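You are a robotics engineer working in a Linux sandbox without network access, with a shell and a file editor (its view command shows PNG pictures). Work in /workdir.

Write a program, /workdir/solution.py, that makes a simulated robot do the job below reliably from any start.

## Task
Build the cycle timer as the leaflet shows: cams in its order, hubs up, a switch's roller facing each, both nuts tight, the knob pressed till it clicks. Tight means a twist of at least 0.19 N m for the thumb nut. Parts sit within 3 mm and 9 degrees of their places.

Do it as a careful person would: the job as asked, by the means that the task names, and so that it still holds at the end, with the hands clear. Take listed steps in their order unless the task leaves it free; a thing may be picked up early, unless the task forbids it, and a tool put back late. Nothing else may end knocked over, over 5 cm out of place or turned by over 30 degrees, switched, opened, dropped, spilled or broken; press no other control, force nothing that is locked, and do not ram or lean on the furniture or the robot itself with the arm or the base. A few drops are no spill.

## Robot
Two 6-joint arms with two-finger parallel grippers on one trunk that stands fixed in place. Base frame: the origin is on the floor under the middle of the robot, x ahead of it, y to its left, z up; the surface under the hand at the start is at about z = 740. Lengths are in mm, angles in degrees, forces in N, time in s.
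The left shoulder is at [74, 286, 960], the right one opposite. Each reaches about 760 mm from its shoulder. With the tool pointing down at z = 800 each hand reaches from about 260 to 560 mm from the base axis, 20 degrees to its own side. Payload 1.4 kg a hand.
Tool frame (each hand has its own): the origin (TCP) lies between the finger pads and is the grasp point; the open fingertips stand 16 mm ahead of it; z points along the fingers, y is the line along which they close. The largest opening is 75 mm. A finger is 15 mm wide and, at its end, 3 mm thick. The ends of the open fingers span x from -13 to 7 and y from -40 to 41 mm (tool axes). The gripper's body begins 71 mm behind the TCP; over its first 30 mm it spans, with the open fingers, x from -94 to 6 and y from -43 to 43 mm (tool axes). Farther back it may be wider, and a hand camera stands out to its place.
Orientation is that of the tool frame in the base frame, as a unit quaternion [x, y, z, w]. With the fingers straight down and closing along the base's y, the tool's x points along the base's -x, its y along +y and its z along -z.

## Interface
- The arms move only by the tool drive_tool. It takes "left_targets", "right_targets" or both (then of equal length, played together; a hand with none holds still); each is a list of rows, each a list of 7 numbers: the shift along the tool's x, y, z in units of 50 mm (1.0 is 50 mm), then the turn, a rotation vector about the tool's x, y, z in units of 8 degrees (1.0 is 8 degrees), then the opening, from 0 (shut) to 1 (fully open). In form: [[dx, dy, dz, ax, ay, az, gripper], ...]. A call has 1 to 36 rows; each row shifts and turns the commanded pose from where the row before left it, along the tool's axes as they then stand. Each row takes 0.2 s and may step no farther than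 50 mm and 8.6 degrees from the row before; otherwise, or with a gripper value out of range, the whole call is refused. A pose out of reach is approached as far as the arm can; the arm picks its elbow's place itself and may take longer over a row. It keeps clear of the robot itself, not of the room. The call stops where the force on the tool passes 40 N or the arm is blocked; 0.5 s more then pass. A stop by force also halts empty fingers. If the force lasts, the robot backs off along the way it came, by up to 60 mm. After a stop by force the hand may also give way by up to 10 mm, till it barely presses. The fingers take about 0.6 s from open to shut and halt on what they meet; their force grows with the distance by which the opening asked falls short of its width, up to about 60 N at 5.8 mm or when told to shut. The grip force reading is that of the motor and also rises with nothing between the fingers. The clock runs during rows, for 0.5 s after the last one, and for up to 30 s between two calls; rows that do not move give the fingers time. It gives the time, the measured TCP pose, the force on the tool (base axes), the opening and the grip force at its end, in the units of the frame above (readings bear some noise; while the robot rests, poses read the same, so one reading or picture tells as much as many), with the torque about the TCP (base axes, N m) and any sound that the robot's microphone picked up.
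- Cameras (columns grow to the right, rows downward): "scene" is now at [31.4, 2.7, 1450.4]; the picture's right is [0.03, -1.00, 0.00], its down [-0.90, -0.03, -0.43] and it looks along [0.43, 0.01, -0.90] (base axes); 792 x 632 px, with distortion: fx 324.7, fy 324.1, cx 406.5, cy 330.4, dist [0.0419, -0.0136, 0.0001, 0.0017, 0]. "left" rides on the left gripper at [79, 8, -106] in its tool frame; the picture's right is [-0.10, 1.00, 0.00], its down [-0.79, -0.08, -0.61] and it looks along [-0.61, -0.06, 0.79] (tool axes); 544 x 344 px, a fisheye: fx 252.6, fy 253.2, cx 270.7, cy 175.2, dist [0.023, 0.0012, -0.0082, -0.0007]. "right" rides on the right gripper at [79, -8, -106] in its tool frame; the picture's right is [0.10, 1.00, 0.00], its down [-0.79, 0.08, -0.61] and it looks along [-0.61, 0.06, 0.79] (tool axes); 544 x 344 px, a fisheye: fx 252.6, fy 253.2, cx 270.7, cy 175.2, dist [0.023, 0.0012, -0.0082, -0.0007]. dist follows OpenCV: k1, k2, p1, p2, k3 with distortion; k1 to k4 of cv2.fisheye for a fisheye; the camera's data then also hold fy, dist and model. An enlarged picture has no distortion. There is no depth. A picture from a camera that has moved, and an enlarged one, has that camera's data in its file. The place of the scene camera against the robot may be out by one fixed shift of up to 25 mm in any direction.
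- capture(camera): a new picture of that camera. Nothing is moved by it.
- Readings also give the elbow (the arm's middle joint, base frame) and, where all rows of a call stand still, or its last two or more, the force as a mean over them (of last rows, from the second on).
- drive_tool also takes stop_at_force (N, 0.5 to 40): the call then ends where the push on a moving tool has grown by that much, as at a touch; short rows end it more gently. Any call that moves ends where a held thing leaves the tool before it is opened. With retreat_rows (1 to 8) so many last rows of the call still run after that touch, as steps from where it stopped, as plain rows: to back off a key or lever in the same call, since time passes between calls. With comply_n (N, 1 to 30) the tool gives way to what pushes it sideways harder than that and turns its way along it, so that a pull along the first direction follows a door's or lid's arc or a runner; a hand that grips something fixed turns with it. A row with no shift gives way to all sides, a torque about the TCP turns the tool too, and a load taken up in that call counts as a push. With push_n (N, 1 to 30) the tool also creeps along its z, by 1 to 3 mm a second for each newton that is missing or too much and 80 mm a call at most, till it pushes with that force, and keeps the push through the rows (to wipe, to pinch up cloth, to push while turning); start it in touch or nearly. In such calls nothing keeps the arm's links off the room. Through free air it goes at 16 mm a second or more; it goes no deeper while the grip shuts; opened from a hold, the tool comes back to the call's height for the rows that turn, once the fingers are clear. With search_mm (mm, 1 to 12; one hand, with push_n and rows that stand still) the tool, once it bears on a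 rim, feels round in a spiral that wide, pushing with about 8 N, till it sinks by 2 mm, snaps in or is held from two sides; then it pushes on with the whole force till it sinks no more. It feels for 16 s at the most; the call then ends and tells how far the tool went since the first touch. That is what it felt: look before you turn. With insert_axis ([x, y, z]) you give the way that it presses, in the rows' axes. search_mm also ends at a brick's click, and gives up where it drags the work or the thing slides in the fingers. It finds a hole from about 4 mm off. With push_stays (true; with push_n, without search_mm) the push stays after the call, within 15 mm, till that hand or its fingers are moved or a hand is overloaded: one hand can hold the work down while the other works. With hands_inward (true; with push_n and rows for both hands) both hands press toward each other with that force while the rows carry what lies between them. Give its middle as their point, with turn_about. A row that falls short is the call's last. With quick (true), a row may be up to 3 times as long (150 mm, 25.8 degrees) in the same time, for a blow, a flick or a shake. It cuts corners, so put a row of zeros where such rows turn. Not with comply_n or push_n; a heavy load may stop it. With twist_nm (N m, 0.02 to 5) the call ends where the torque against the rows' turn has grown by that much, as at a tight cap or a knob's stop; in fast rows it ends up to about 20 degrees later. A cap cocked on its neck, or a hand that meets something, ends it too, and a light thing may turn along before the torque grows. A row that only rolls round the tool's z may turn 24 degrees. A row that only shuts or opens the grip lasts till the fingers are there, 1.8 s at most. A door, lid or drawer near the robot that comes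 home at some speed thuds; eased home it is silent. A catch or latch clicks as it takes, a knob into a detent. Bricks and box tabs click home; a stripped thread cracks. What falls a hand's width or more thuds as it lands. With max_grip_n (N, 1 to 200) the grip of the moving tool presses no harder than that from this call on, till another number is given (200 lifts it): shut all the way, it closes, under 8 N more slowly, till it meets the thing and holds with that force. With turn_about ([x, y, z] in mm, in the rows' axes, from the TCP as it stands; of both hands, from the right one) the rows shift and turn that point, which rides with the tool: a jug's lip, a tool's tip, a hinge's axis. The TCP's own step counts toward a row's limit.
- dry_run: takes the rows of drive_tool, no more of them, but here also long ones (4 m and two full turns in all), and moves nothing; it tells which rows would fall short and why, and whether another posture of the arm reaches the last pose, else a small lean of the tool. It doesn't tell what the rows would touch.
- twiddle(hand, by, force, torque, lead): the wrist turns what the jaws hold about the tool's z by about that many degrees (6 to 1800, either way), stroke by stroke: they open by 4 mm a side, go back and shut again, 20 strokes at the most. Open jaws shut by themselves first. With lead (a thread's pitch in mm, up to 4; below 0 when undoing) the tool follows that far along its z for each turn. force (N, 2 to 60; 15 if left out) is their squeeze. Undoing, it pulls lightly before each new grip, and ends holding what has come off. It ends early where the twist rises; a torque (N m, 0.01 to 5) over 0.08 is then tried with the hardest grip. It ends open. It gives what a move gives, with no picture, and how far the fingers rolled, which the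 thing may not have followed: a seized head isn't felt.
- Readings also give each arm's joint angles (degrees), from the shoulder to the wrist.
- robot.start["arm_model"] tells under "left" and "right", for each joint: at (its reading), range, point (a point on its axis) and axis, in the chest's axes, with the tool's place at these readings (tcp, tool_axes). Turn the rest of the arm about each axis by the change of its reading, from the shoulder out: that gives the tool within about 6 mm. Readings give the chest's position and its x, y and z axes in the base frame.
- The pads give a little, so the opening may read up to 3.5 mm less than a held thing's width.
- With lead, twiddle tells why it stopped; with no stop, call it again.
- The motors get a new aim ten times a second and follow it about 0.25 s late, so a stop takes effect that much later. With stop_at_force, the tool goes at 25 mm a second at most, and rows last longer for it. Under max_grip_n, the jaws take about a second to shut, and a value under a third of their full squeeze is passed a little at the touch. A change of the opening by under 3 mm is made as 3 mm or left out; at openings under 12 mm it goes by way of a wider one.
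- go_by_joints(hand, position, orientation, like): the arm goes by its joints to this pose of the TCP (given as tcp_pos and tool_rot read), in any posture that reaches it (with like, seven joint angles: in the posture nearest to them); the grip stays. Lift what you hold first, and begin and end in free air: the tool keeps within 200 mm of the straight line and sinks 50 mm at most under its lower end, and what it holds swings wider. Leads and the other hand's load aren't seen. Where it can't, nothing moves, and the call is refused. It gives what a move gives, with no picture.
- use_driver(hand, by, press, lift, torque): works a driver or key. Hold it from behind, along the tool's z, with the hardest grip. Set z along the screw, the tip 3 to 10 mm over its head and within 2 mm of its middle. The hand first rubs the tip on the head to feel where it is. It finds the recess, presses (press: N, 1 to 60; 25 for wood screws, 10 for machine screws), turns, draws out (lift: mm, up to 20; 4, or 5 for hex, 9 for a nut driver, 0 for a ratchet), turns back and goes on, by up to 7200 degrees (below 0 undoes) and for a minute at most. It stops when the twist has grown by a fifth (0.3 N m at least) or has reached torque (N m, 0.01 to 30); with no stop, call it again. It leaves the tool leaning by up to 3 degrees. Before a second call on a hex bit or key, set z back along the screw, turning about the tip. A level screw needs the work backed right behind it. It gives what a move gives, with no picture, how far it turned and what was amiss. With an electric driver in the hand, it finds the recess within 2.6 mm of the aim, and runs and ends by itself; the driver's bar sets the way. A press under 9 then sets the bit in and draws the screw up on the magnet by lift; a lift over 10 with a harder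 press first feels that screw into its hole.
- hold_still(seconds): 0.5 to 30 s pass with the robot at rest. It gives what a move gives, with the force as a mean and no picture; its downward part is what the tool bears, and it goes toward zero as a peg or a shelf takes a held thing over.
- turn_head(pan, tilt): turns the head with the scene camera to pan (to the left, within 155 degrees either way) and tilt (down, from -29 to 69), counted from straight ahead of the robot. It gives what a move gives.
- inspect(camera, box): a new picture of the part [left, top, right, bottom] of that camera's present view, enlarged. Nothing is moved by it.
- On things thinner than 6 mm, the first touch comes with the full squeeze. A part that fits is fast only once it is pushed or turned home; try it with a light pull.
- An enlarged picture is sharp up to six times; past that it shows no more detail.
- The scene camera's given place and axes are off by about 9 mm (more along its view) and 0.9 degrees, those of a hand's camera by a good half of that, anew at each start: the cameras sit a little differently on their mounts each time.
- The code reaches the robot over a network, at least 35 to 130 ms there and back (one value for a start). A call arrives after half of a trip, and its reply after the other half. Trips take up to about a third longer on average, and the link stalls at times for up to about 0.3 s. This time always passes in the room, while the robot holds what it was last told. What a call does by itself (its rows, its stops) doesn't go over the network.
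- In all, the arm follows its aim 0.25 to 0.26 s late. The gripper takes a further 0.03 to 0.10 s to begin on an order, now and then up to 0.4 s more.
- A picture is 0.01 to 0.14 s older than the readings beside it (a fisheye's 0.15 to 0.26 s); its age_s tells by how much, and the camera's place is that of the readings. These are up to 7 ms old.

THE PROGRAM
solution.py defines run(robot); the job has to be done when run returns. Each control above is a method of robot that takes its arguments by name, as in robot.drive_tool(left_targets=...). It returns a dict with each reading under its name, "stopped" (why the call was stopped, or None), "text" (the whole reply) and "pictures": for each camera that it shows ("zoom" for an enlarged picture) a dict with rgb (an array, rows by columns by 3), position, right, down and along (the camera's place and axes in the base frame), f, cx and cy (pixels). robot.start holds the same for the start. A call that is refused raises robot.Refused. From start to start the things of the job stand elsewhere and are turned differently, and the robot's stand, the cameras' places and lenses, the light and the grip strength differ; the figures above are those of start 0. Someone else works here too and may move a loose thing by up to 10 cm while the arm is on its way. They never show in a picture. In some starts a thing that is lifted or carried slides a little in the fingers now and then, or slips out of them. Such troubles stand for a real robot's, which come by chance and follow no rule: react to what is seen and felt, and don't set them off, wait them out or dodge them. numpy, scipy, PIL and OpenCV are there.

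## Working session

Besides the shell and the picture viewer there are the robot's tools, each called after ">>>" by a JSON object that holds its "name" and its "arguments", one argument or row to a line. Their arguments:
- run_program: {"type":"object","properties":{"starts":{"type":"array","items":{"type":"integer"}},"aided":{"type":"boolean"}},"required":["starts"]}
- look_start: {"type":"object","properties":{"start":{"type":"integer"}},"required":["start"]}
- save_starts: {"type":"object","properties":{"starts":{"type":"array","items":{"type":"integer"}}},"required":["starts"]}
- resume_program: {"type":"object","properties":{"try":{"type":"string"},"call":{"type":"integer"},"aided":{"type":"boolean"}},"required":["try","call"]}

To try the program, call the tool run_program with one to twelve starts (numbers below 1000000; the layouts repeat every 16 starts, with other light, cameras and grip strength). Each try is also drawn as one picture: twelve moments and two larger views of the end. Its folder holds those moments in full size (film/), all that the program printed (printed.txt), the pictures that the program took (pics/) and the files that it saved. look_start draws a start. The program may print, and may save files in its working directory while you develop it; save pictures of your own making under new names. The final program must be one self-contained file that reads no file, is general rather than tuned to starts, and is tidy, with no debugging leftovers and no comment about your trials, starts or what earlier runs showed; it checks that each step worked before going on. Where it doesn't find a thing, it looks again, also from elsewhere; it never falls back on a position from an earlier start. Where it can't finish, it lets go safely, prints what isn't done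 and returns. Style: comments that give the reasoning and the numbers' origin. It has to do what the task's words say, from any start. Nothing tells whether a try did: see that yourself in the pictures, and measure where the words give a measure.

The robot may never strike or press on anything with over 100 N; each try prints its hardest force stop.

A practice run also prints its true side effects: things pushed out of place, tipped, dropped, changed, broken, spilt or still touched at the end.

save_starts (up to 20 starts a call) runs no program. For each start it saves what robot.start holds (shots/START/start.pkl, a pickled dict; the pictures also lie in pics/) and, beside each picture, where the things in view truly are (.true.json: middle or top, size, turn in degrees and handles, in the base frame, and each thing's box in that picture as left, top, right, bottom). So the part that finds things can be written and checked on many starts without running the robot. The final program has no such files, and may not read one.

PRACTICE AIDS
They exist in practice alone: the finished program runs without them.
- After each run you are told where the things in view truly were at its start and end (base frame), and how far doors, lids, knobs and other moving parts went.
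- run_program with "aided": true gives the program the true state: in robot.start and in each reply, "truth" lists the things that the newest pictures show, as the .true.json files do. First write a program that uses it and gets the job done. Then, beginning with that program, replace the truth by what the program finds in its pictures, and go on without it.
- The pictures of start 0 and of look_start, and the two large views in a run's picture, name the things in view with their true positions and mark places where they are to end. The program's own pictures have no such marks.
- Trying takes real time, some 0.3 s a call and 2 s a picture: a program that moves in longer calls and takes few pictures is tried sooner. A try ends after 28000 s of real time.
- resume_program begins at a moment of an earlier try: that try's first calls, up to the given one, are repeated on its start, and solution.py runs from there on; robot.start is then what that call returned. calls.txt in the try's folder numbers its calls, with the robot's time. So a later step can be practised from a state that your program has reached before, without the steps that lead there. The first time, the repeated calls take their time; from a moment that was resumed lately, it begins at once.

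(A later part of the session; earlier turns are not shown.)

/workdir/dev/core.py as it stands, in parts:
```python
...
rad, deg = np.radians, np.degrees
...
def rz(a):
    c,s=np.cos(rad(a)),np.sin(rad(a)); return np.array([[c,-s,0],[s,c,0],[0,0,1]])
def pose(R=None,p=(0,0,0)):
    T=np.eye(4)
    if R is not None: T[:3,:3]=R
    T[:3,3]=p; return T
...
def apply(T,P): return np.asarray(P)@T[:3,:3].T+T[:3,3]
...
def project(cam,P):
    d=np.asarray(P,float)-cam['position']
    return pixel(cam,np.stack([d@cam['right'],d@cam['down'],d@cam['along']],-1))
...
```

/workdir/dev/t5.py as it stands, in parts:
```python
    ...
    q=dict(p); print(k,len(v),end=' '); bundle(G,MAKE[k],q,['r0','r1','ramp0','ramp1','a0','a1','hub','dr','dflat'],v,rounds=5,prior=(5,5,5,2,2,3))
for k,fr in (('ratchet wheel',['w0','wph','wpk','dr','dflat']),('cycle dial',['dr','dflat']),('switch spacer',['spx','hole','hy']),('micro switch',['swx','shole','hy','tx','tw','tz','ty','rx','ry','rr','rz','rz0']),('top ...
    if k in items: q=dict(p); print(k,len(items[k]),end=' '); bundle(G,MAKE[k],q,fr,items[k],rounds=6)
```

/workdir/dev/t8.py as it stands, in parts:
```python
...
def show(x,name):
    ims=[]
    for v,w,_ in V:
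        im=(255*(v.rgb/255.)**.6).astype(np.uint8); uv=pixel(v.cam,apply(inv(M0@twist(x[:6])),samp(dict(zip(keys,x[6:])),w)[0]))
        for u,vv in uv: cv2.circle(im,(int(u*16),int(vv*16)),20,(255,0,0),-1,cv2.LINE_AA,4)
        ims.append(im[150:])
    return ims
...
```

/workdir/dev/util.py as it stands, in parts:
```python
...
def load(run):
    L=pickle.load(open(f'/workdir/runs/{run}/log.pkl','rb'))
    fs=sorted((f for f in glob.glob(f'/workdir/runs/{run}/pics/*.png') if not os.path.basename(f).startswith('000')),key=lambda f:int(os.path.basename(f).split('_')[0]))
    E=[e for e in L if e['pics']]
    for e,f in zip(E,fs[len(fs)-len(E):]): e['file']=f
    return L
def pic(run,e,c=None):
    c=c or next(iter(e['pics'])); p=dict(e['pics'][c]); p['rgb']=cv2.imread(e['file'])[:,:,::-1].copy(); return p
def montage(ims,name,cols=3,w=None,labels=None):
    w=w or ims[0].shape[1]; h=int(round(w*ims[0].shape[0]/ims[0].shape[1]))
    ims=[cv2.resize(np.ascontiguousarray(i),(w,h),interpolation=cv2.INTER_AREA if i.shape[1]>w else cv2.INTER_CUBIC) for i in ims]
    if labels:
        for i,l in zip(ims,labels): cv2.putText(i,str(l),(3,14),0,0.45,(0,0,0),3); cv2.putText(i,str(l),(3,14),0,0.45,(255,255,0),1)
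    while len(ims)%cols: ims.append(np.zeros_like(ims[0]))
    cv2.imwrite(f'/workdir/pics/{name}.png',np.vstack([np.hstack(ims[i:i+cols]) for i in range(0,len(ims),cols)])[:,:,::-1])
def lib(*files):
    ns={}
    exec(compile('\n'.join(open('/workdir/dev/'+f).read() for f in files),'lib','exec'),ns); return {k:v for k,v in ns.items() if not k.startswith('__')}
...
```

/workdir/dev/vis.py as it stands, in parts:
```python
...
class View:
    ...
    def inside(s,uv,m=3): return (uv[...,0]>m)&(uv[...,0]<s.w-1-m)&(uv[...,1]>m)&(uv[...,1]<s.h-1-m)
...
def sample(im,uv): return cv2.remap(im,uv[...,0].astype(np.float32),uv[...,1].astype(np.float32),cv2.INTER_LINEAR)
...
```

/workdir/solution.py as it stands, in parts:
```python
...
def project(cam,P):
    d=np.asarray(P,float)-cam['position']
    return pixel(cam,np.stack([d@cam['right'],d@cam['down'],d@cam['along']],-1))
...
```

View /workdir/pics/a.png

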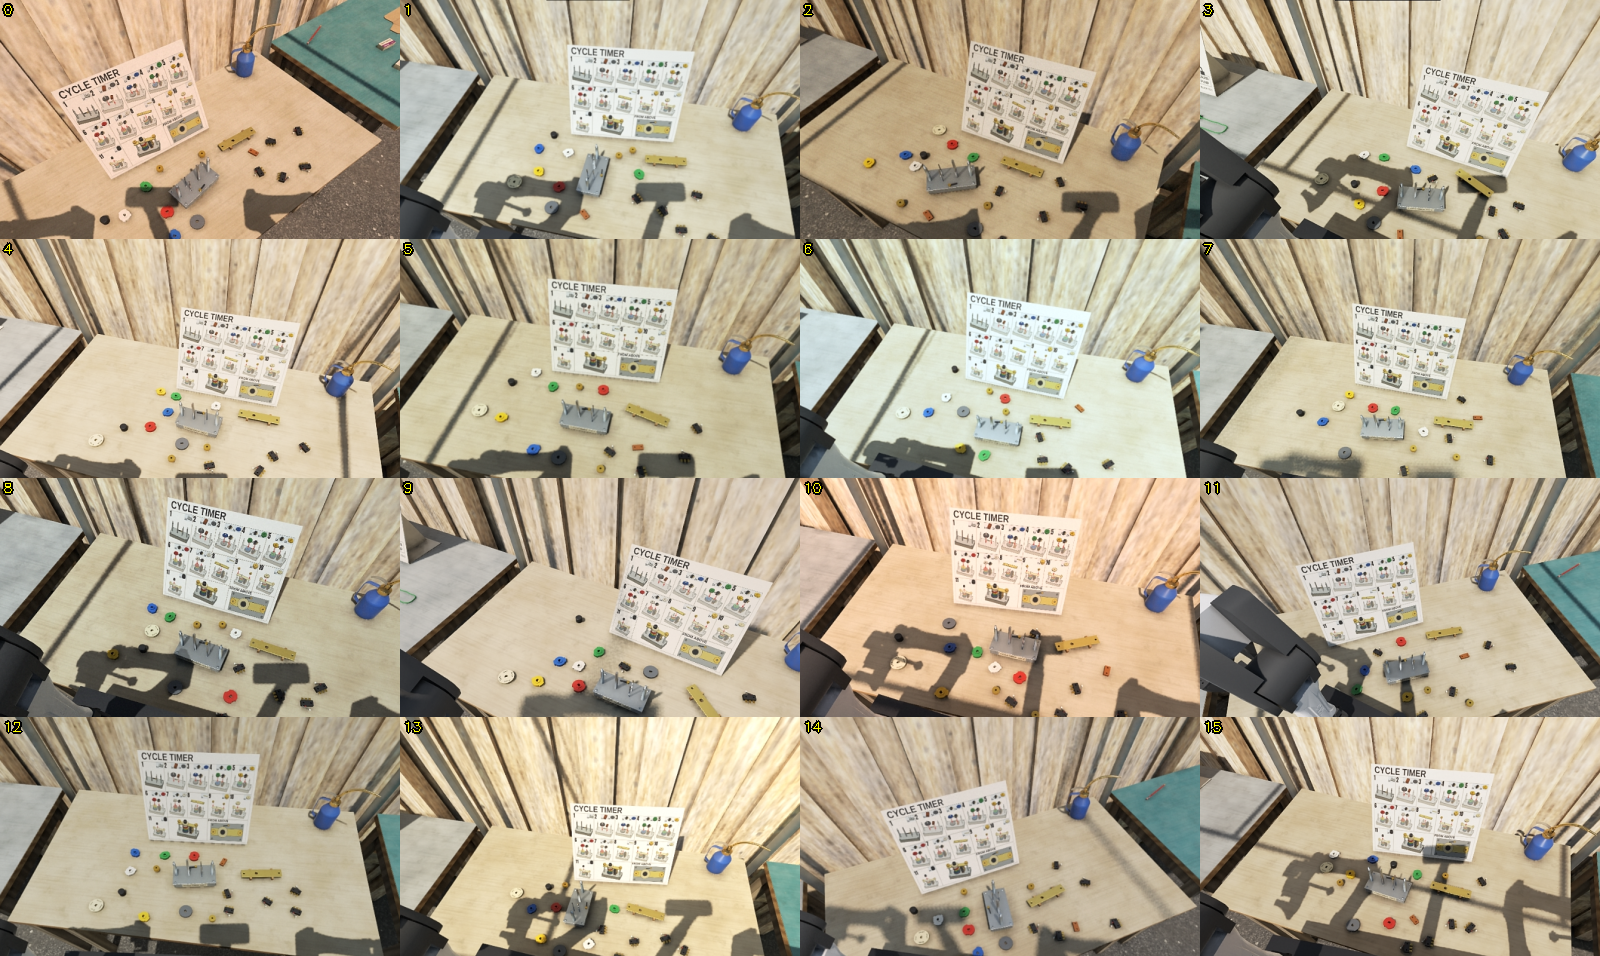

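View /workdir/pics/b.png

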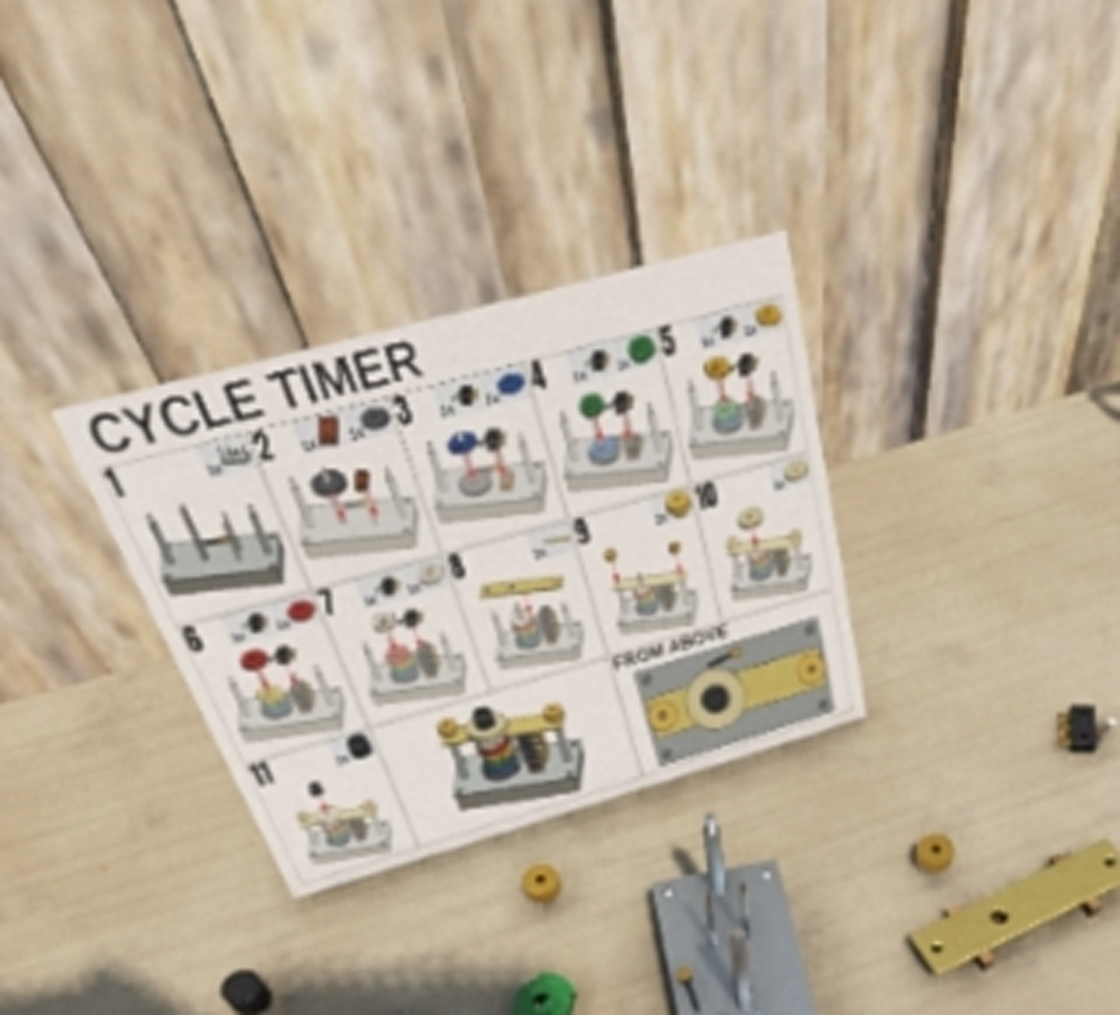

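```bash
cd /workdir/dev; cat > t12.py <<'EOF'
from util import *
from scipy.optimize import least_squares
G=lib('core.py','vis.py','shapes0.py'); globals().update(G)
r='008_start30'; L=load(r); p=pic(r,next(e for e in L if e['note']=='wide'))
uv=(np.array([(53,410),(785,232),(866,717),(296,897)])+.5)/3.5-.5+[180,40]
def pts(x,U): 
    U=np.asarray(U); return apply(pose(rz(x[2]),[x[0],x[1],741]),np.stack([U[...,1]*np.cos(rad(x[5])),-U[...,0],U[...,1]*np.sin(rad(x[5]))],-1))
def res(x): return (project(p,pts(x,[[-x[3]/2,x[4]],[x[3]/2,x[4]],[x[3]/2,0],[-x[3]/2,0]]))-uv).ravel()
s=least_squares(res,[600,200,30,400,330,45]); x=s.x; print(x,s.fun)
U,V=np.meshgrid(np.arange(-220,220,.4),np.arange(360,-20,-.4)); P=pts(x,np.stack([U,V],-1)); out=sample(p['rgb'],project(p,P))
for e in L:
    if e['note'] in('leaflet','tile'):
        q=pic(r,e); w=project(q,P); k=View(q).inside(w,1); out[k]=sample(q['rgb'],w)[k]
for u in range(-200,220,20):
    for v in range(0,360,20): cv2.circle(out,(int((u+220)/.4),int((360-v)/.4)),3 if u%100==0 or v%100==0 else 1,(255,0,255),-1)
montage([out],'a',1)
EOF
python t12.py
```

```text
[545.85 240.37  31.39 427.94 306.63  59.92] [ 0.22 -0.23  0.2   0.09 -0.32 -0.33 -0.21  0.49]
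```

View /workdir/pics/a.png

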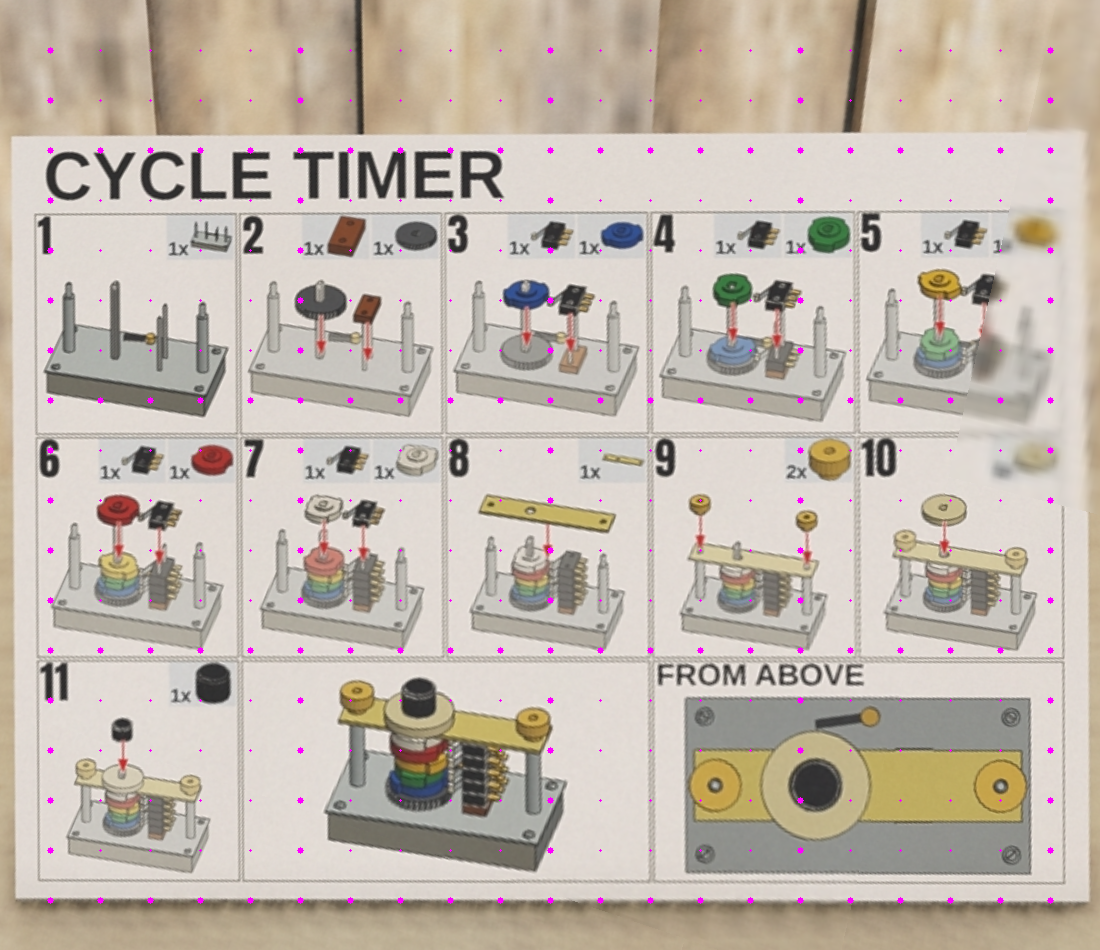

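```bash
mkdir -p /workdir/src; cd /workdir
cat > src/p1_geometry.py <<'EOF'
"""Builds the cycle timer.

The head camera finds the parts and reads the cams' order off the leaflet. The arms'
readings are some millimetres and degrees off, so every grasp and every fit is aimed with
the hand's camera, by laying edge models of the parts over its pictures. A part that the
fitting arm cannot take the right way round is first set down where it can.

Lengths are in mm, angles in degrees, forces in N. Poses are 4 x 4 matrices.
"""
from functools import lru_cache
from itertools import permutations
from types import SimpleNamespace

import cv2
import numpy as np
from scipy.spatial import ConvexHull
from scipy.spatial.transform import Rotation


class Trouble(Exception):
    """A step did not work out; the text says which."""


# ---------------------------------------------------------------------------- geometry

rad, deg, norm = np.radians, np.degrees, np.linalg.norm


def rx(angle):
    c, s = np.cos(rad(angle)), np.sin(rad(angle))
    return np.array([[1, 0, 0], [0, c, -s], [0, s, c]])


def ry(angle):
    c, s = np.cos(rad(angle)), np.sin(rad(angle))
    return np.array([[c, 0, s], [0, 1, 0], [-s, 0, c]])


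def rz(angle):
    c, s = np.cos(rad(angle)), np.sin(rad(angle))
    return np.array([[c, -s, 0], [s, c, 0], [0, 0, 1]])


def pose(R=None, p=(0, 0, 0)):
    T = np.eye(4)
    if R is not None:
        T[:3, :3] = R
    T[:3, 3] = p
    return T


def shift(x=0., y=0., z=0.):
    return pose(None, (x, y, z))


def inv(T):
    return pose(T[:3, :3].T, -T[:3, :3].T @ T[:3, 3])


def apply(T, points):
    return np.asarray(points) @ T[:3, :3].T + T[:3, 3]


def rotvec(R):
    return Rotation.from_matrix(R[:3, :3]).as_rotvec(degrees=True)


def twist(d):
    """The pose of a shift d[:3] and a rotation vector d[3:]."""
    return pose(cv2.Rodrigues(rad(np.asarray(d[3:], float)))[0], d[:3])


def untwist(T):
    return np.r_[T[:3, 3], rotvec(T)]


def wrap(angle):
    return (angle + 180) % 360 - 180


def yaw_of(T):
    return deg(np.arctan2(T[1, 0], T[0, 0]))


def tilt_of(T):
    return deg(np.arccos(np.clip(T[2, 2], -1, 1)))


def nearest_rotation(M):
    U, _, V = np.linalg.svd(M)
    return U @ V


def pointing_down(yaw, pitch=0., roll=0.):
    """The tool's orientation; with yaw 0 its camera is on the robot's side, and a
    positive pitch tips the fingers away from the camera."""
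    return rz(yaw) @ ry(180 - pitch) @ rx(roll)


# ---------------------------------------------------------------------------- kinematics
# The links are those of robot.start["arm_model"], written out so that the inverse is in
# closed form. q is: base, shoulder, elbow, wrist pitch, wrist swing, roll.

SIDE = {'left': 1, 'right': -1}
UPPER_ARM, FOREARM, WRIST, ELBOW_BEND = 264., 252.2, 74., 13.76
WRIST_TO_TCP = np.array([44., 0, 166.3])
Q_LOW = np.array([-148., -88, 2, -88, -88, -118])
Q_HIGH = np.array([148., 118, 175, 88, 88, 118])


def arm_base(side):
    return np.array([60., 300 * SIDE[side], 960])


def link_angles(q):
    return rad([q[1], q[1] + q[2] - ELBOW_BEND, q[1] + q[2] + q[3]])


def forward(side, q):
    a, links, turn = link_angles(q), np.array([UPPER_ARM, FOREARM, WRIST]), rz(q[0])
    wrist = arm_base(side) + turn @ [20 + links @ np.sin(a), 0, links @ np.cos(a)]
    R = turn @ ry(q[1] + q[2] + q[3]) @ rx(-q[4]) @ rz(q[5])
    return pose(R, wrist + R @ WRIST_TO_TCP)


def inverse(side, T):
    """Joint angles for one pose or a stack of poses; NaN where out of reach."""
    R = T[..., :3, :3]
    wrist = T[..., :3, 3] - R @ WRIST_TO_TCP - arm_base(side)
    base = np.arctan2(wrist[..., 1], wrist[..., 0])
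    c, s = np.cos(base)[..., None], np.sin(base)[..., None]
    ahead, across = c * R[..., 0, :] + s * R[..., 1, :], c * R[..., 1, :] - s * R[..., 0, :]
    pitch = np.arctan2(ahead[..., 2], R[..., 2, 2]) % (2 * np.pi)
    out = np.hypot(wrist[..., 0], wrist[..., 1]) - 20 - WRIST * np.sin(pitch)
    up = wrist[..., 2] - WRIST * np.cos(pitch)
    k = (out ** 2 + up ** 2 - UPPER_ARM ** 2 - FOREARM ** 2) / (2 * UPPER_ARM * FOREARM)
    bend = np.arccos(np.where(abs(k) <= 1, k, np.nan))
    shoulder = np.arctan2(out, up) - np.arctan2(FOREARM * np.sin(bend),
                                                UPPER_ARM + FOREARM * np.cos(bend))
    elbow = bend + rad(ELBOW_BEND)
    return deg(np.stack([base, shoulder, elbow, pitch - shoulder - elbow,
                         np.arcsin(np.clip(across[..., 2], -1, 1)),
                         np.arctan2(across[..., 0], across[..., 1])], -1))


def joint_margin(q):
    """Degrees to the nearest joint limit; the stretched elbow counts as one."""
    room = np.minimum(np.minimum(q - Q_LOW, Q_HIGH - q).min(-1), (q[..., 2] - ELBOW_BEND - 8) / 3)
    return np.nan_to_num(room, nan=-90.)


EOF
cat > src/p2_vision.py <<'EOF'
# ---------------------------------------------------------------------------- pictures

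FAINT = .06     # a step in brightness, as a share of the brightness, that is still an edge


def to_pixels(lens, points):
    """Projects points given in the camera's axes, by OpenCV's lens models."""
    x, y, z = np.moveaxis(np.asarray(points, float), -1, 0)
    k = lens.get('dist')
    if lens.get('model') == 'fisheye':
        r = np.maximum(np.hypot(x, y), 1e-9)
        t = np.arctan2(r, z)
        s = t * (1 + k[0] * t ** 2 + k[1] * t ** 4 + k[2] * t ** 6 + k[3] * t ** 8) / r
        a, b = x * s, y * s
    else:
        z = np.maximum(z, 1e-3)
        a, b = x / z, y / z
        if lens.get('model'):
            r2 = np.minimum(a * a + b * b, 3.)
            s = 1 + k[0] * r2 + k[1] * r2 ** 2 + k[4] * r2 ** 3
            a, b = (a * s + 2 * k[2] * a * b + k[3] * (r2 + 2 * a * a),
                    b * s + k[2] * (r2 + 2 * b * b) + 2 * k[3] * a * b)
    return np.stack([lens['cx'] + lens['f'] * a, lens['cy'] + lens.get('fy', lens['f']) * b], -1)


def sample(image, uv):
    uv = uv.astype(np.float32)
    return cv2.remap(image, uv[..., 0], uv[..., 1], cv2.INTER_LINEAR)


def edge_tensor(rgb, blur):
    """Colour gradients as (xx, xy, yy), relative to the light so that shade counts alike."""
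    image = cv2.GaussianBlur(rgb.astype(np.float32), (0, 0), blur)
    light = cv2.GaussianBlur(image.max(2), (0, 0), 3 * blur) + 40
    gx, gy = cv2.Sobel(image, cv2.CV_32F, 1, 0), cv2.Sobel(image, cv2.CV_32F, 0, 1)
    gain = (float(np.hypot(blur, 1.)) * 2.5 / 8 / light) ** 2   # a sharp step reads its height
    return np.stack([(gx * gx).sum(2), (gx * gy).sum(2), (gy * gy).sum(2)], 2) * gain[..., None]


def edge_field(rgb, valid, spread=1.):
    """Edges as unit vectors of twice their angle: clutter then averages out."""
    J = edge_tensor(rgb, 1.)
    strength = J[..., 0] + J[..., 2] + (1.5 * FAINT) ** 2
    field = np.stack([J[..., 0] - J[..., 2], 2 * J[..., 1]], 2) * (valid / strength)[..., None]
    return cv2.GaussianBlur(field.astype(np.float32), (0, 0), spread)


class View:
    """A picture, with the camera that took it and the readings of that moment."""

    def __init__(self, picture, camera, q=None, width=None):
        self.lens, self.rgb, self.f = picture, picture['rgb'], picture['f']
        self.camera, self.q, self.width = camera, q, width
        axes = np.stack([picture['right'], picture['down'], picture['along']], 1)
        self.given_pose = pose(nearest_rotation(axes), picture['position'])
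        self.tensors = {}

    def pixels(self, points):
        return to_pixels(self.lens, points)

    def inside(self, uv, margin=3):
        size = np.array(self.rgb.shape[1::-1])
        return ((uv > margin) & (uv < size - 1 - margin)).all(-1)

    def colours(self, points):
        uv = self.pixels(points)
        return sample(self.rgb, uv[None])[0][self.inside(uv, 0)].astype(float)

    def from_above(self, T, z, half, scale):
        """The plane at height z over T, as a square map with scale pixels to the mm."""
        steps = np.arange(-int(half * scale), int(half * scale) + 1) / scale
        x, y = np.meshgrid(steps, steps)
        uv = self.pixels(apply(T, np.stack([x, y, np.full_like(x, z)], -1)))
        shrink = self.f / norm(T[:3, 3]) / scale
        rgb = cv2.GaussianBlur(self.rgb, (0, 0), .4 * shrink) if shrink > 1.3 else self.rgb
        return sample(rgb, uv), self.inside(uv, 3 + 2 * shrink)

    def nearest_edges(self, uv, normal, sigma):
        """Along each normal, the offset and strength of the likeliest edge."""
        blur = 1. if sigma < 3.5 else 2.
        if blur not in self.tensors:
            self.tensors[blur] = edge_tensor(self.rgb, blur)
        step = blur / 2
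        count = int(np.ceil(2.5 * sigma / step)) + 1
        offsets = np.arange(-count, count + 1) * step
        J = sample(self.tensors[blur], uv[:, None] + offsets[:, None] * normal[:, None])
        nx, ny = normal[:, :1], normal[:, 1:]
        power = np.maximum(J[..., 0] * nx * nx + 2 * J[..., 1] * nx * ny + J[..., 2] * ny * ny, 1e-12)
        g = np.sqrt(power)
        aligned = (power / (J[..., 0] + J[..., 2] + 1e-9)) ** 3
        merit = (power / (power + FAINT ** 2) * aligned * g ** .25)[:, 1:-1]
        merit = merit * ((g[:, 1:-1] >= g[:, :-2]) & (g[:, 1:-1] > g[:, 2:]))
        best = np.argmax(merit * np.exp(-.5 * (offsets[1:-1] / sigma) ** 2), 1)
        row = np.arange(len(uv))
        a, b, c = g[row, best], g[row, best + 1], g[row, best + 2]
        summit = np.clip(.5 * (a - c) / np.minimum(a - 2 * b + c, -1e-9), -1, 1)
        return offsets[best + 1] + step * summit, merit[row, best]


# ---------------------------------------------------------------------------- edge models

def arc(radius, start=0., end=360., count=None, at=(0., 0.)):
    angles = rad(np.linspace(start, end, count or max(3, round((end - start) / 8)),
                             endpoint=end - start < 360))
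    return radius * np.stack([np.cos(angles), np.sin(angles)], 1) + at


def rect(x0, x1, y0, y1):
    return np.array([[x0, y0], [x1, y0], [x1, y1], [x0, y1]], float)


def level(xy, z):
    return np.c_[xy, np.full(len(xy), z)]


class Shape:
    """The edges that a thing shows, as weighted points, and the convex lumps that hide."""

    def __init__(self, top, gap=1.2):
        self.top, self.gap = top, gap       # top: the height of the face that shows best
        self.points, self.tangents, self.weights = np.zeros((0, 3)), np.zeros((0, 3)), np.zeros(0)
        self.lumps, self.limbs = [], []

    def edge(self, corners, closed=False, weight=1., gap=None):
        corners = np.asarray(corners, float)
        if closed:
            corners = np.vstack([corners, corners[:1]])
        legs = np.diff(corners, axis=0)
        lengths = norm(legs, axis=1)
        run = np.r_[0, np.cumsum(lengths)]
        count = max(1, round(run[-1] / (gap or self.gap)))
        at = (np.arange(count) + .5) * run[-1] / count
        leg = np.searchsorted(run, at) - 1
        tangents = legs[leg] / lengths[leg, None]
        self.points = np.vstack([self.points, corners[leg] + tangents * (at - run[leg])[:, None]])
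        self.tangents = np.vstack([self.tangents, tangents])
        self.weights = np.r_[self.weights, np.full(count, weight)]

    def circle(self, radius, z, at=(0., 0.), weight=1., gap=None):
        self.edge(level(arc(radius, at=at), z), True, weight, gap or min(self.gap, radius / 2))

    def lump(self, corners):
        planes = np.unique(ConvexHull(corners).equations.round(5), axis=0).astype(np.float32)
        centre = np.mean(corners, axis=0)
        self.lumps.append((planes, centre, norm(corners - centre, axis=1).max()))

    def prism(self, xy, z0, z1):
        self.lump(np.vstack([level(xy, z0), level(xy, z1)]))

    def block(self, xy, z0, z1, foot=.6):
        self.edge(level(xy, z1), True)
        if foot:
            self.edge(level(xy, z0), True, foot)
            for corner in xy:
                self.edge([[*corner, z0], [*corner, z1]], weight=foot)
        self.prism(xy, z0, z1)

    def limb(self, radius, z0, z1, at=(0., 0.), start=0., end=360.):
        """The outline of a round side, whose place depends on where the eye is."""
        count = max(1, round((z1 - z0) / self.gap))
        self.limbs.append((at, radius, z0 + (np.arange(count) + .5) * (z1 - z0) / count, start, end))

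    def rod(self, radius, z0, z1, at=(0., 0.), top=1., foot=.5):
        for z, weight in ((z1, top), (z0, foot)):
            if weight:
                self.circle(radius, z, at, weight)
        self.limb(radius, z0, z1, at)
        self.prism(arc(radius, count=24 if radius > 8 else 10, at=at), z0, z1)

    def hides(self, points, eye, grow=-.12):
        """Which of the points have a lump between them and the eye."""
        hidden = np.zeros(len(points), bool)
        rays = eye - points
        rays /= norm(rays, axis=1)[:, None]
        for planes, centre, radius in self.lumps:
            aside = centre - points
            miss = (aside ** 2).sum(1) - np.maximum((aside * rays).sum(1), 0) ** 2
            near = np.flatnonzero((miss < (radius + 2 * abs(grow)) ** 2) & ~hidden)
            a = points[near].astype(np.float32) @ planes[:, :3].T + (planes[:, 3] - grow)
            b = (planes[:, :3] @ eye + planes[:, 3] - grow).astype(np.float32)
            t = a / (a - b + 1e-9)
            enter = np.where(a > 0, np.where(b < 0, t, 2), 0).max(1)
            hidden[near] = enter < np.where((a <= 0) & (b > 0), t, 1).min(1)
        return hidden

    def seen_from(self, eye, thin=1):
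        """Points, tangents and weights of the edges that the shape itself leaves in view."""
        points, tangents, weights = [self.points], [self.tangents], [self.weights]
        for at, radius, z, start, end in self.limbs:
            dx, dy = eye[:2] - at
            if np.hypot(dx, dy) < 1.5 * radius:
                continue
            for side in (1, -1):
                angle = np.arctan2(dy, dx) + side * np.arccos(radius / np.hypot(dx, dy))
                if (deg(angle) - start) % 360 <= end - start:
                    xy = radius * np.array([np.cos(angle), np.sin(angle)]) + at
                    points.append(np.c_[np.tile(xy, (len(z), 1)), z])
                    tangents.append(np.tile([0, 0, 1.], (len(z), 1)))
                    weights.append(np.ones(len(z)))
        edges = [np.concatenate(a)[::thin] for a in (points, tangents, weights)]
        shown = ~self.hides(edges[0], eye)
        return [a[shown] for a in edges]

    def stencil(self, eye, yaw, scale):
        """The edge field of the turned shape in a map of the plane of its top."""
        points, tangents, weights = self.seen_from(rz(-yaw) @ eye)
        points, tangents = points @ rz(yaw).T, tangents @ rz(yaw).T

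        def drop(p):
            return (eye + (p - eye) * ((self.top - eye[2]) / (p[:, 2:] - eye[2])))[:, :2]
        xy = drop(points)
        along = (drop(points + .1 * tangents) - xy) / .1
        weights = weights * np.minimum(norm(along, axis=1), 1)
        angle = 2 * np.arctan2(along[:, 0], -along[:, 1])
        half = int(np.ceil(abs(xy).max() * scale))
        column, row = (np.round(xy * scale).astype(int) + half).T
        stencil = np.zeros((2 * half + 1, 2 * half + 1, 2), np.float32)
        np.add.at(stencil, (row, column),
                  np.stack([np.cos(angle), np.sin(angle)], 1) * (weights / weights.sum())[:, None])
        return stencil


def visible_edges(shape, T, view, screens=()):
    """The edges of the shape at T (in the camera's axes) that the picture should show.
    A screen is (shape, pose, margin) of something that may stand in front."""
    edges = shape.seen_from(inv(T)[:3, 3])
    placed = apply(T, edges[0])
    shown = (placed[:, 2] > 10) & view.inside(view.pixels(placed))
    for screen, at, margin in screens:
        back = inv(at)
        shown[shown] = ~screen.hides(apply(back, placed[shown]), back[:3, 3], margin)
    return [a[shown] for a in edges]


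def edge_normals(view, T, points, tangents):
    """Pixels and normals of the edges, and how little each is foreshortened (0 to 1)."""
    placed = apply(T, points)
    uv = view.pixels(placed)
    along = view.pixels(placed + .1 * tangents @ T[:3, :3].T) - uv
    length = norm(along, axis=1) + 1e-9
    normal = np.stack([along[:, 1], -along[:, 0]], 1) / length[:, None]
    return uv, normal, np.clip(length * placed[:, 2] / view.f / .1, 0, 1)


def fit_shape(shape, T, view, screens=(), leeway=(10, 10, 10, 3, 3, 10), reach=2.):
    """Pulls the shape from T onto the edges within reach (mm). The leeway is how far it is
    likely to be from T, in its own axes. The score is the share of its edges found."""
    prior, start = np.diag(1 / np.square(leeway)), T
    sigma, sigmas = reach * view.f / norm(T[:3, 3]) / 2, [1.2, 1., 1.]
    while sigma > 1.2:
        sigmas.insert(-3, sigma)
        sigma *= .7
    for turn, sigma in enumerate(sigmas):
        if turn % 3 == 0:
            points, tangents, weights = visible_edges(shape, T, view, screens)
        if len(points) < 20:
            return SimpleNamespace(T=start, score=0., count=0, info=np.zeros((6, 6)))
        uv, normal, facing = edge_normals(view, T, points, tangents)
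        offset, strength = view.nearest_edges(uv, normal, sigma)
        J = np.stack([((view.pixels(apply(T @ twist(d), points)) - uv) * normal).sum(1) / .01
                      for d in .01 * np.eye(6)], 1)
        home, step = untwist(inv(T) @ start), np.zeros(6)
        for _ in range(5):      # reweighted, so that stray edges lose their say
            w = weights * facing * strength / (1 + ((offset - J @ step) / (.6 * sigma)) ** 2) ** 2
            w /= 4 * sigma ** 2
            info = J.T @ (J * w[:, None])
            step = np.linalg.solve(info + prior, J.T @ (w * offset) + prior @ home)
        T = T @ twist(step)
    found = np.minimum(strength / .5, 1) * np.exp(-.5 * ((offset - J @ step) / .9) ** 2)
    return SimpleNamespace(T=T, info=info, count=len(points),
                           score=np.average(found, weights=weights * facing + 1e-9))


def best_places(shape, T, view, radius, yaws, scale=1.5, count=3, apart=4.):
    """Tries the shape at all shifts up to radius and all the yaws from T; gives the best
    few as (score, pose), no two of them nearer than apart and turned alike."""
    eye = inv(T)[:3, 3]
    stencils = [shape.stencil(eye, yaw, scale) for yaw in yaws]
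    reach, rim = int(radius * scale), max(map(len, stencils)) // 2
    field = edge_field(*view.from_above(T, shape.top, (reach + rim + .5) / scale, scale))
    peaks = []
    for yaw, stencil in zip(yaws, stencils):
        cut = slice(rim - len(stencil) // 2, len(field) - rim + len(stencil) // 2)
        scores = cv2.matchTemplate(field[cut, cut], stencil, cv2.TM_CCORR)
        for _ in range(count if apart > 10 else 1):
            _, score, _, spot = cv2.minMaxLoc(scores)
            peaks.append((score, (spot[0] - reach) / scale, (spot[1] - reach) / scale, yaw))
            cv2.circle(scores, spot, int(apart * scale), -1, -1)
    kept = []
    for score, x, y, yaw in sorted(peaks, reverse=True):
        if len(kept) < count and all(np.hypot(x - k[1], y - k[2]) > apart or
                                     (apart <= 10 and abs(wrap(yaw - k[3])) > 15) for k in kept):
            kept.append((score, x, y, yaw))
    return [(score, T @ pose(rz(yaw), (x, y, 0))) for score, x, y, yaw in kept]


EOF
cat > src/p3_parts.py <<'EOF'
# ---------------------------------------------------------------------------- the kit
# All sizes were measured in close pictures. A part's origin is on its underside, and its
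# x axis points at the flat of its D hole (a switch's: away from its roller), so every
# part ends up turned like the frame. The frame's origin is on top of its base, and its x
# axis runs from the shaft to the pins.

SHAFT_X, SHAFT_TOP = -20., 88.6
PINS_X, PINS_Y, PINS_TOP = 27., 11., 63.
POSTS_X, POSTS_TOP, STUDS_TOP = 68., 64.5, 78.2
BASE_HEIGHT, LAYER = 30., 11.
CAM_LOBES = {'blue': ((0, 60), (180, 240)), 'green': ((60, 150), (240, 300)),
             'yellow': ((150, 180), (300, 360)), 'red': ((0, 150), (180, 330)),
             'white': ((30, 60), (120, 150), (210, 300))}
LEAFLET_WIDTH, LEAFLET_HEIGHT, LEAFLET_SLOPE = 428., 307., 60.


def frame_shape():
    shape = Shape(0., 2.)
    shape.block(rect(-82, 82, -42, 42), -BASE_HEIGHT, 0, foot=0)
    for side in (-1, 1):
        shape.rod(5.5, 0, POSTS_TOP, (side * POSTS_X, 0))
        shape.rod(3., POSTS_TOP, STUDS_TOP, (side * POSTS_X, 0), top=.5, foot=0)
        shape.rod(1.95, 0, PINS_TOP - 3, (PINS_X, side * PINS_Y), top=0, foot=0)
        for end in (-1, 1):
            shape.circle(4.2, .3, (73. * end, 33. * side), .5)
    axis = (SHAFT_X, 0)
    section = arc(5., 60, 300, 10, axis)
    shape.limb(5., 0, 84, axis, 60, 300)
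    for corner in section[[0, -1]]:
        shape.edge([[*corner, 0], [*corner, 84]], weight=.7)
    shape.lump(np.vstack([level(section, 0), level(section, 84),
                          level(arc(2.7, count=8, at=axis), SHAFT_TOP)]))
    shape.circle(2.7, SHAFT_TOP, axis, .5)
    shape.rod(4.45, 0, 7.3, (6., 33.))      # the pawl's post and arm
    shape.block(np.array([[-18, 27.5], [1, 30.25], [1, 34.45], [-18, 31.7]]), 1, 5.5, foot=0)
    return shape


def d_hole(z, shape=None):
    shape = shape or Shape(z)
    rim = level(arc(5.52, 60, 300, 9), z)
    shape.edge(rim, gap=.8)
    shape.edge(rim[[-1, 0]], gap=.5)
    return shape


def cam_outline(lobes):
    """For each lobe its own outline, with ramps of 5 degrees, and the valley after it."""
    pieces = []
    for (start, end), (after, _) in zip(lobes, lobes[1:] + ((lobes[0][0] + 360, 0),)):
        pieces.append(np.vstack([arc(18.55, start, start, 1),
                                 arc(22.05, start + 5, end - 5, (end - start) // 5),
                                 arc(18.55, end, end, 1)]))
        pieces.append(arc(18.55, end, after, (after - end) // 5 + 1)[1:-1])
    return pieces


def cam_shape(lobes):
    shape, pieces = Shape(8.), cam_outline(lobes)
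    shape.edge(level(np.vstack(pieces), 8), True)
    shape.edge(level(np.vstack(pieces), 0), True, .6)
    for lobe, (start, end), (after, _) in zip(pieces[::2], lobes, lobes[1:] + lobes[:1]):
        shape.prism(lobe, 0, 8)
        shape.limb(22.05, 0, 8, start=start + 5, end=end - 5)
        shape.limb(18.55, 0, 8, start=end, end=end + (after - end) % 360)
        for corner in lobe[[1, -2]]:
            shape.edge([[*corner, 0], [*corner, 8]], weight=.7)
    shape.prism(arc(18.55, count=24), 0, 8)
    shape.rod(10., 8, LAYER)
    return d_hole(LAYER, shape)


def ratchet_shape():
    shape = Shape(8., .9)
    teeth = np.vstack([arc(radius, a + lag, a + lag, 1)
                       for a in range(0, 360, 10) for radius, lag in ((25., 0), (23.4, 6.7))])
    shape.edge(level(teeth, 8), True)
    shape.edge(level(teeth, 0), True, .6)
    shape.prism(arc(24., count=24), 0, 8)
    return d_hole(8, shape)


def dial_shape():
    shape = Shape(8.)
    shape.rod(26., 0, 8)
    return d_hole(8, shape)


def pinned_shape(height):
    """The spacer, and the body of a switch."""
    shape = Shape(height)
    shape.block(rect(-9, 9, -18, 18), 0, height)
    for side in (-1, 1):
        shape.circle(2.55, height, (0, side * PINS_Y), gap=.8)
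    return shape


def switch_shape():
    shape = pinned_shape(LAYER)
    for y in (-11, 0, 11):
        terminal = rect(9, 18, y - 3.1, y + 3.1)
        shape.edge(level(terminal, 6.1))
        shape.prism(terminal, 5.3, 6.1)
    shape.rod(2.65, 1.8, 8.2, (-21., -6.), foot=.7)
    lever = np.array([[-9.5, 15], [-19, -4]])
    shape.edge(level(lever, 8.5), weight=.3)
    shape.prism(np.vstack([lever - (.4, 0), lever + (.4, 0)]), 2.5, 8.5)
    return shape


def plate_shape():
    shape = Shape(3., 2.)
    shape.block(rect(-78, 78, -17, 17), 0, 3)
    for x, radius in ((-POSTS_X, 3.55), (POSTS_X, 3.55), (SHAFT_X, 5.7)):
        shape.circle(radius, 3, (x, 0), gap=.8)
    return shape


def nut_shape():
    shape = Shape(17., 1.)
    shape.rod(12.3, 6, 17, foot=.7)
    shape.circle(3., 17, gap=.6)
    return shape


def knob_shape():
    shape = Shape(22., 1.)
    shape.rod(13., 0, 20.5, foot=.7)
    shape.circle(11.5, 22, weight=.7)
    return shape


def leaflet_shape():
    """The board's rim, the panels' grid and the large drawing from above. The board lies
    in the x, y plane as one reads it, with the origin at the middle of its foot."""
    shape = Shape(0., 6.)
    shape.edge(level(rect(-LEAFLET_WIDTH / 2, LEAFLET_WIDTH / 2, 0, LEAFLET_HEIGHT), 0), True)
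    shape.edge(level(rect(54, 192, 11, 81), 0), True, 2.)
    shape.edge(level(rect(58, 188, 31, 60), 0), True)
    for y in (96.5, 186, 275):
        shape.edge([[-205, y, 0], [205, y, 0]], weight=.4)
    return shape


@lru_cache(maxsize=None)
def fingers_shape(width):
    """The fingers in tool axes: wedges whose backs run up at about 45 degrees. The edges
    are those that the hand's own camera sees against the table."""
    shape = Shape(0., 1.5)
    for side in (1, -1):
        def placed(corners):
            return (np.array(corners, float) + (0, width / 2, 0)) * (1, side, 1)
        front = [[7, 2.85, 15.8], [6.8, 7.75, -11.1], [7, 19.7, -40], [7, 25, -66]]
        back = [[-5.7, 0, 16], [-26.3, .4, -10], [-48.8, 2.4, -33], [-94, 3, -56]]
        shape.edge(placed(front[:3]))
        shape.edge(placed([[7, 2.4, 16], [7, .5, 16]]), weight=2., gap=.4)
        shape.edge(placed([[6, 0, 16]] + back[:3]))
        for i in range(3):
            inner = [[7, 0, front[i][2]], [7, 0, front[i + 1][2]]]
            shape.lump(placed(front[i:i + 2] + back[i:i + 2] + inner))
    return shape


class Kind:
    """What is known of a kind of part before it is seen."""

    def __init__(self, name, shape, outline, height, face, *, rest=0., repeats=360, key=None):
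        self.name, self.shape, self.outline, self.height = name, shape, outline, height
        self.face = face            # points on its top that show its colour
        self.rest = rest            # the height of its origin over the table
        self.repeats = repeats      # the turn after which it fits again; 0 if round
        self.key = key              # its D hole, which tells the turn where the rim does not
        self.radius = norm(outline, axis=1).max()


def make_kinds():
    def disc(radius, z):
        return level(arc(radius, count=24), z)
    strip = np.array([[x, y] for x in (-5, 5) for y in range(-15, 16, 3)])
    kinds = [Kind(colour + ' cam', cam_shape(lobes), np.vstack(cam_outline(lobes)), LAYER,
                  disc(15, 8), key=d_hole(LAYER)) for colour, lobes in CAM_LOBES.items()]
    kinds += [
        Kind('frame', frame_shape(), rect(-82, 82, -42, 42), SHAFT_TOP,
             level(strip * (12, 2), 0), rest=BASE_HEIGHT),
        Kind('ratchet wheel', ratchet_shape(), arc(25.), 8., disc(15, 8), key=d_hole(8)),
        Kind('dial', dial_shape(), arc(26.), 8., disc(10, 8), key=d_hole(8)),
        Kind('spacer', pinned_shape(8.), rect(-9, 9, -18, 18), 8., level(strip, 8), repeats=180),
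        Kind('switch', switch_shape(), rect(-24, 18, -18, 18), LAYER, level(strip, LAYER)),
        Kind('top plate', plate_shape(), rect(-78, 78, -17, 17), 3.,
             level(strip[:, ::-1] * (4, 2), 3), rest=12.),      # it lies on two sticks
        Kind('thumb nut', nut_shape(), arc(12.3), 17., disc(8, 17), repeats=0),
        Kind('knob', knob_shape(), arc(13.), 22., disc(7, 22), repeats=0)]
    return {kind.name: kind for kind in kinds}


KINDS = make_kinds()


EOF
cd dev; cat > u2.py <<'EOF'
from util import load,pic,montage,pickle,np,cv2,glob,os
import time,sys
def lib(*names):
    ns={}; fs=sorted(glob.glob('/workdir/src/p*.py'))
    for f in fs:
        if not names or os.path.basename(f)[:2] in names: exec(compile(open(f).read(),f,'exec'),ns)
    np.set_printoptions(precision=2,suppress=True,linewidth=170)
    return {k:v for k,v in ns.items() if not k.startswith('__')}
def overlay(G,view,shape,T,screens=(),im=None,col=(255,0,255),scale=1):
    im=cv2.resize(view.rgb,None,fx=scale,fy=scale,interpolation=cv2.INTER_CUBIC) if im is None else im
    P=G['visible_edges'](shape,T,view,screens)[0]; uv=(view.pixels(G['apply'](T,P))+.5)*scale-.5
    for u,v in uv: cv2.circle(im,(int(u*16),int(v*16)),10,col,-1,cv2.LINE_AA,4)
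    return im
SURVEYS=[('007' if s<24 else '008')+'_start%d'%s for s in range(16,32)]
NAME={'timer frame':'frame','cycle dial':'dial','switch spacer':'spacer','micro switch':'switch'}
EOF
cat > t13.py <<'EOF'
from u2 import *
G=lib('p1','p2','p3'); globals().update(G)
# colour statistics and stencil/fit scores at the true places
stats={}
for r in SURVEYS:
    L=load(r); tiles=[View(pic(r,e),'scene') for e in L if e['note']=='tile']; truth=next(e['reply']['truth'] for e in L if e['note']=='wide')
    for t in truth:
        k=KINDS[NAME.get(t['name'],t['name'])]; W=pose(rz(t['yaw']),[*t['centre'][:2],740+k.rest])
        if t['centre'][0]<215: continue
        v=max(tiles,key=lambda v:min(*(u:=v.pixels(apply(inv(v.given_pose),W[:3,3]))),*([792,632]-u)))
        s,T=best_places(k.shape,inv(v.given_pose)@W,v,35,[-4,0,4],scale=1. if k.radius<50 else .5,count=1)[0]
        f=fit_shape(k.shape,T,v,leeway=(3,3,8,1,1,5),reach=2.5)
        a=np.median(v.colours(apply(f.T,k.face)),0); ring=np.median(v.colours(apply(f.T,level(arc(k.radius+12),-k.rest))),0)
        c=np.log((a+8)/(ring+8)); stats.setdefault(k.name,[]).append([s,f.score,c[0]-c[1],c[2]-c[1],c.mean()])
for k,v in stats.items():
    v=np.array(v); print(k.ljust(14),len(v),'min',v.min(0),'med',np.median(v,0),'max',v.max(0))
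EOF
time python t13.py
```

```text
frame          16 min [ 0.3   0.38 -0.12  0.02 -0.32] med [ 0.48  0.67 -0.08  0.15 -0.16] max [ 0.54  0.83 -0.04  0.19  0.08]
ratchet wheel  15 min [ 0.26  0.26 -0.12  0.11 -0.42] med [ 0.28  0.56 -0.09  0.18 -0.36] max [ 0.31  0.68 -0.04  0.22  0.22]
spacer         14 min [ 0.43  0.53  0.39 -0.54 -0.62] med [ 0.74  0.82  0.43 -0.42 -0.56] max [ 0.77  0.93  0.47 -0.32 -0.52]
blue cam       16 min [ 0.48  0.52 -0.67  0.56 -0.94] med [ 0.66  0.78 -0.63  0.72 -0.49] max [ 0.71  0.82 -0.39  0.79 -0.39]
switch         79 min [ 0.2   0.31 -0.14  0.08 -1.84] med [ 0.48  0.71 -0.05  0.16 -1.13] max [ 0.57  0.82  0.    0.25 -0.6 ]
green cam      16 min [ 0.46  0.52 -0.87 -0.53 -0.73] med [ 0.66  0.8  -0.84 -0.48 -0.57] max [ 0.68  0.83 -0.64 -0.32 -0.41]
red cam        16 min [ 0.63  0.47  0.86 -0.1  -0.75] med [ 0.66  0.76  1.04 -0.   -0.66] max [0.7  0.84 1.13 0.07 0.07]
white cam      15 min [ 0.34  0.28 -0.11  0.08  0.11] med [ 0.58  0.73 -0.05  0.13  0.21] max [ 0.7   0.79 -0.02  0.18  0.44]
top plate      16 min [ 0.41  0.47  0.03 -0.49 -0.36] med [ 0.6   0.6   0.07 -0.45 -0.31] max [ 0.71  0.74  0.09 -0.36 -0.23]
thumb nut      15 min [ 0.66  0.71  0.06 -0.75 -0.56] med [ 0.72  0.78  0.12 -0.67 -0.42] max [ 0.79  0.88  0.16 -0.55  0.09]
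yellow cam     14 min [ 0.57  0.54  0.03 -1.27 -0.56] med [ 0.66  0.76  0.07 -1.03 -0.27] max [ 0.71  0.85  0.17 -0.7   0.32]
dial           14 min [ 0.63  0.43 -0.07 -0.06  0.08] med [ 0.77  0.83 -0.03  0.03  0.15] max [ 0.81  0.91 -0.01  0.06  0.32]
real	0m14.176s
user	0m11.893s
sys	0m0.688s
```

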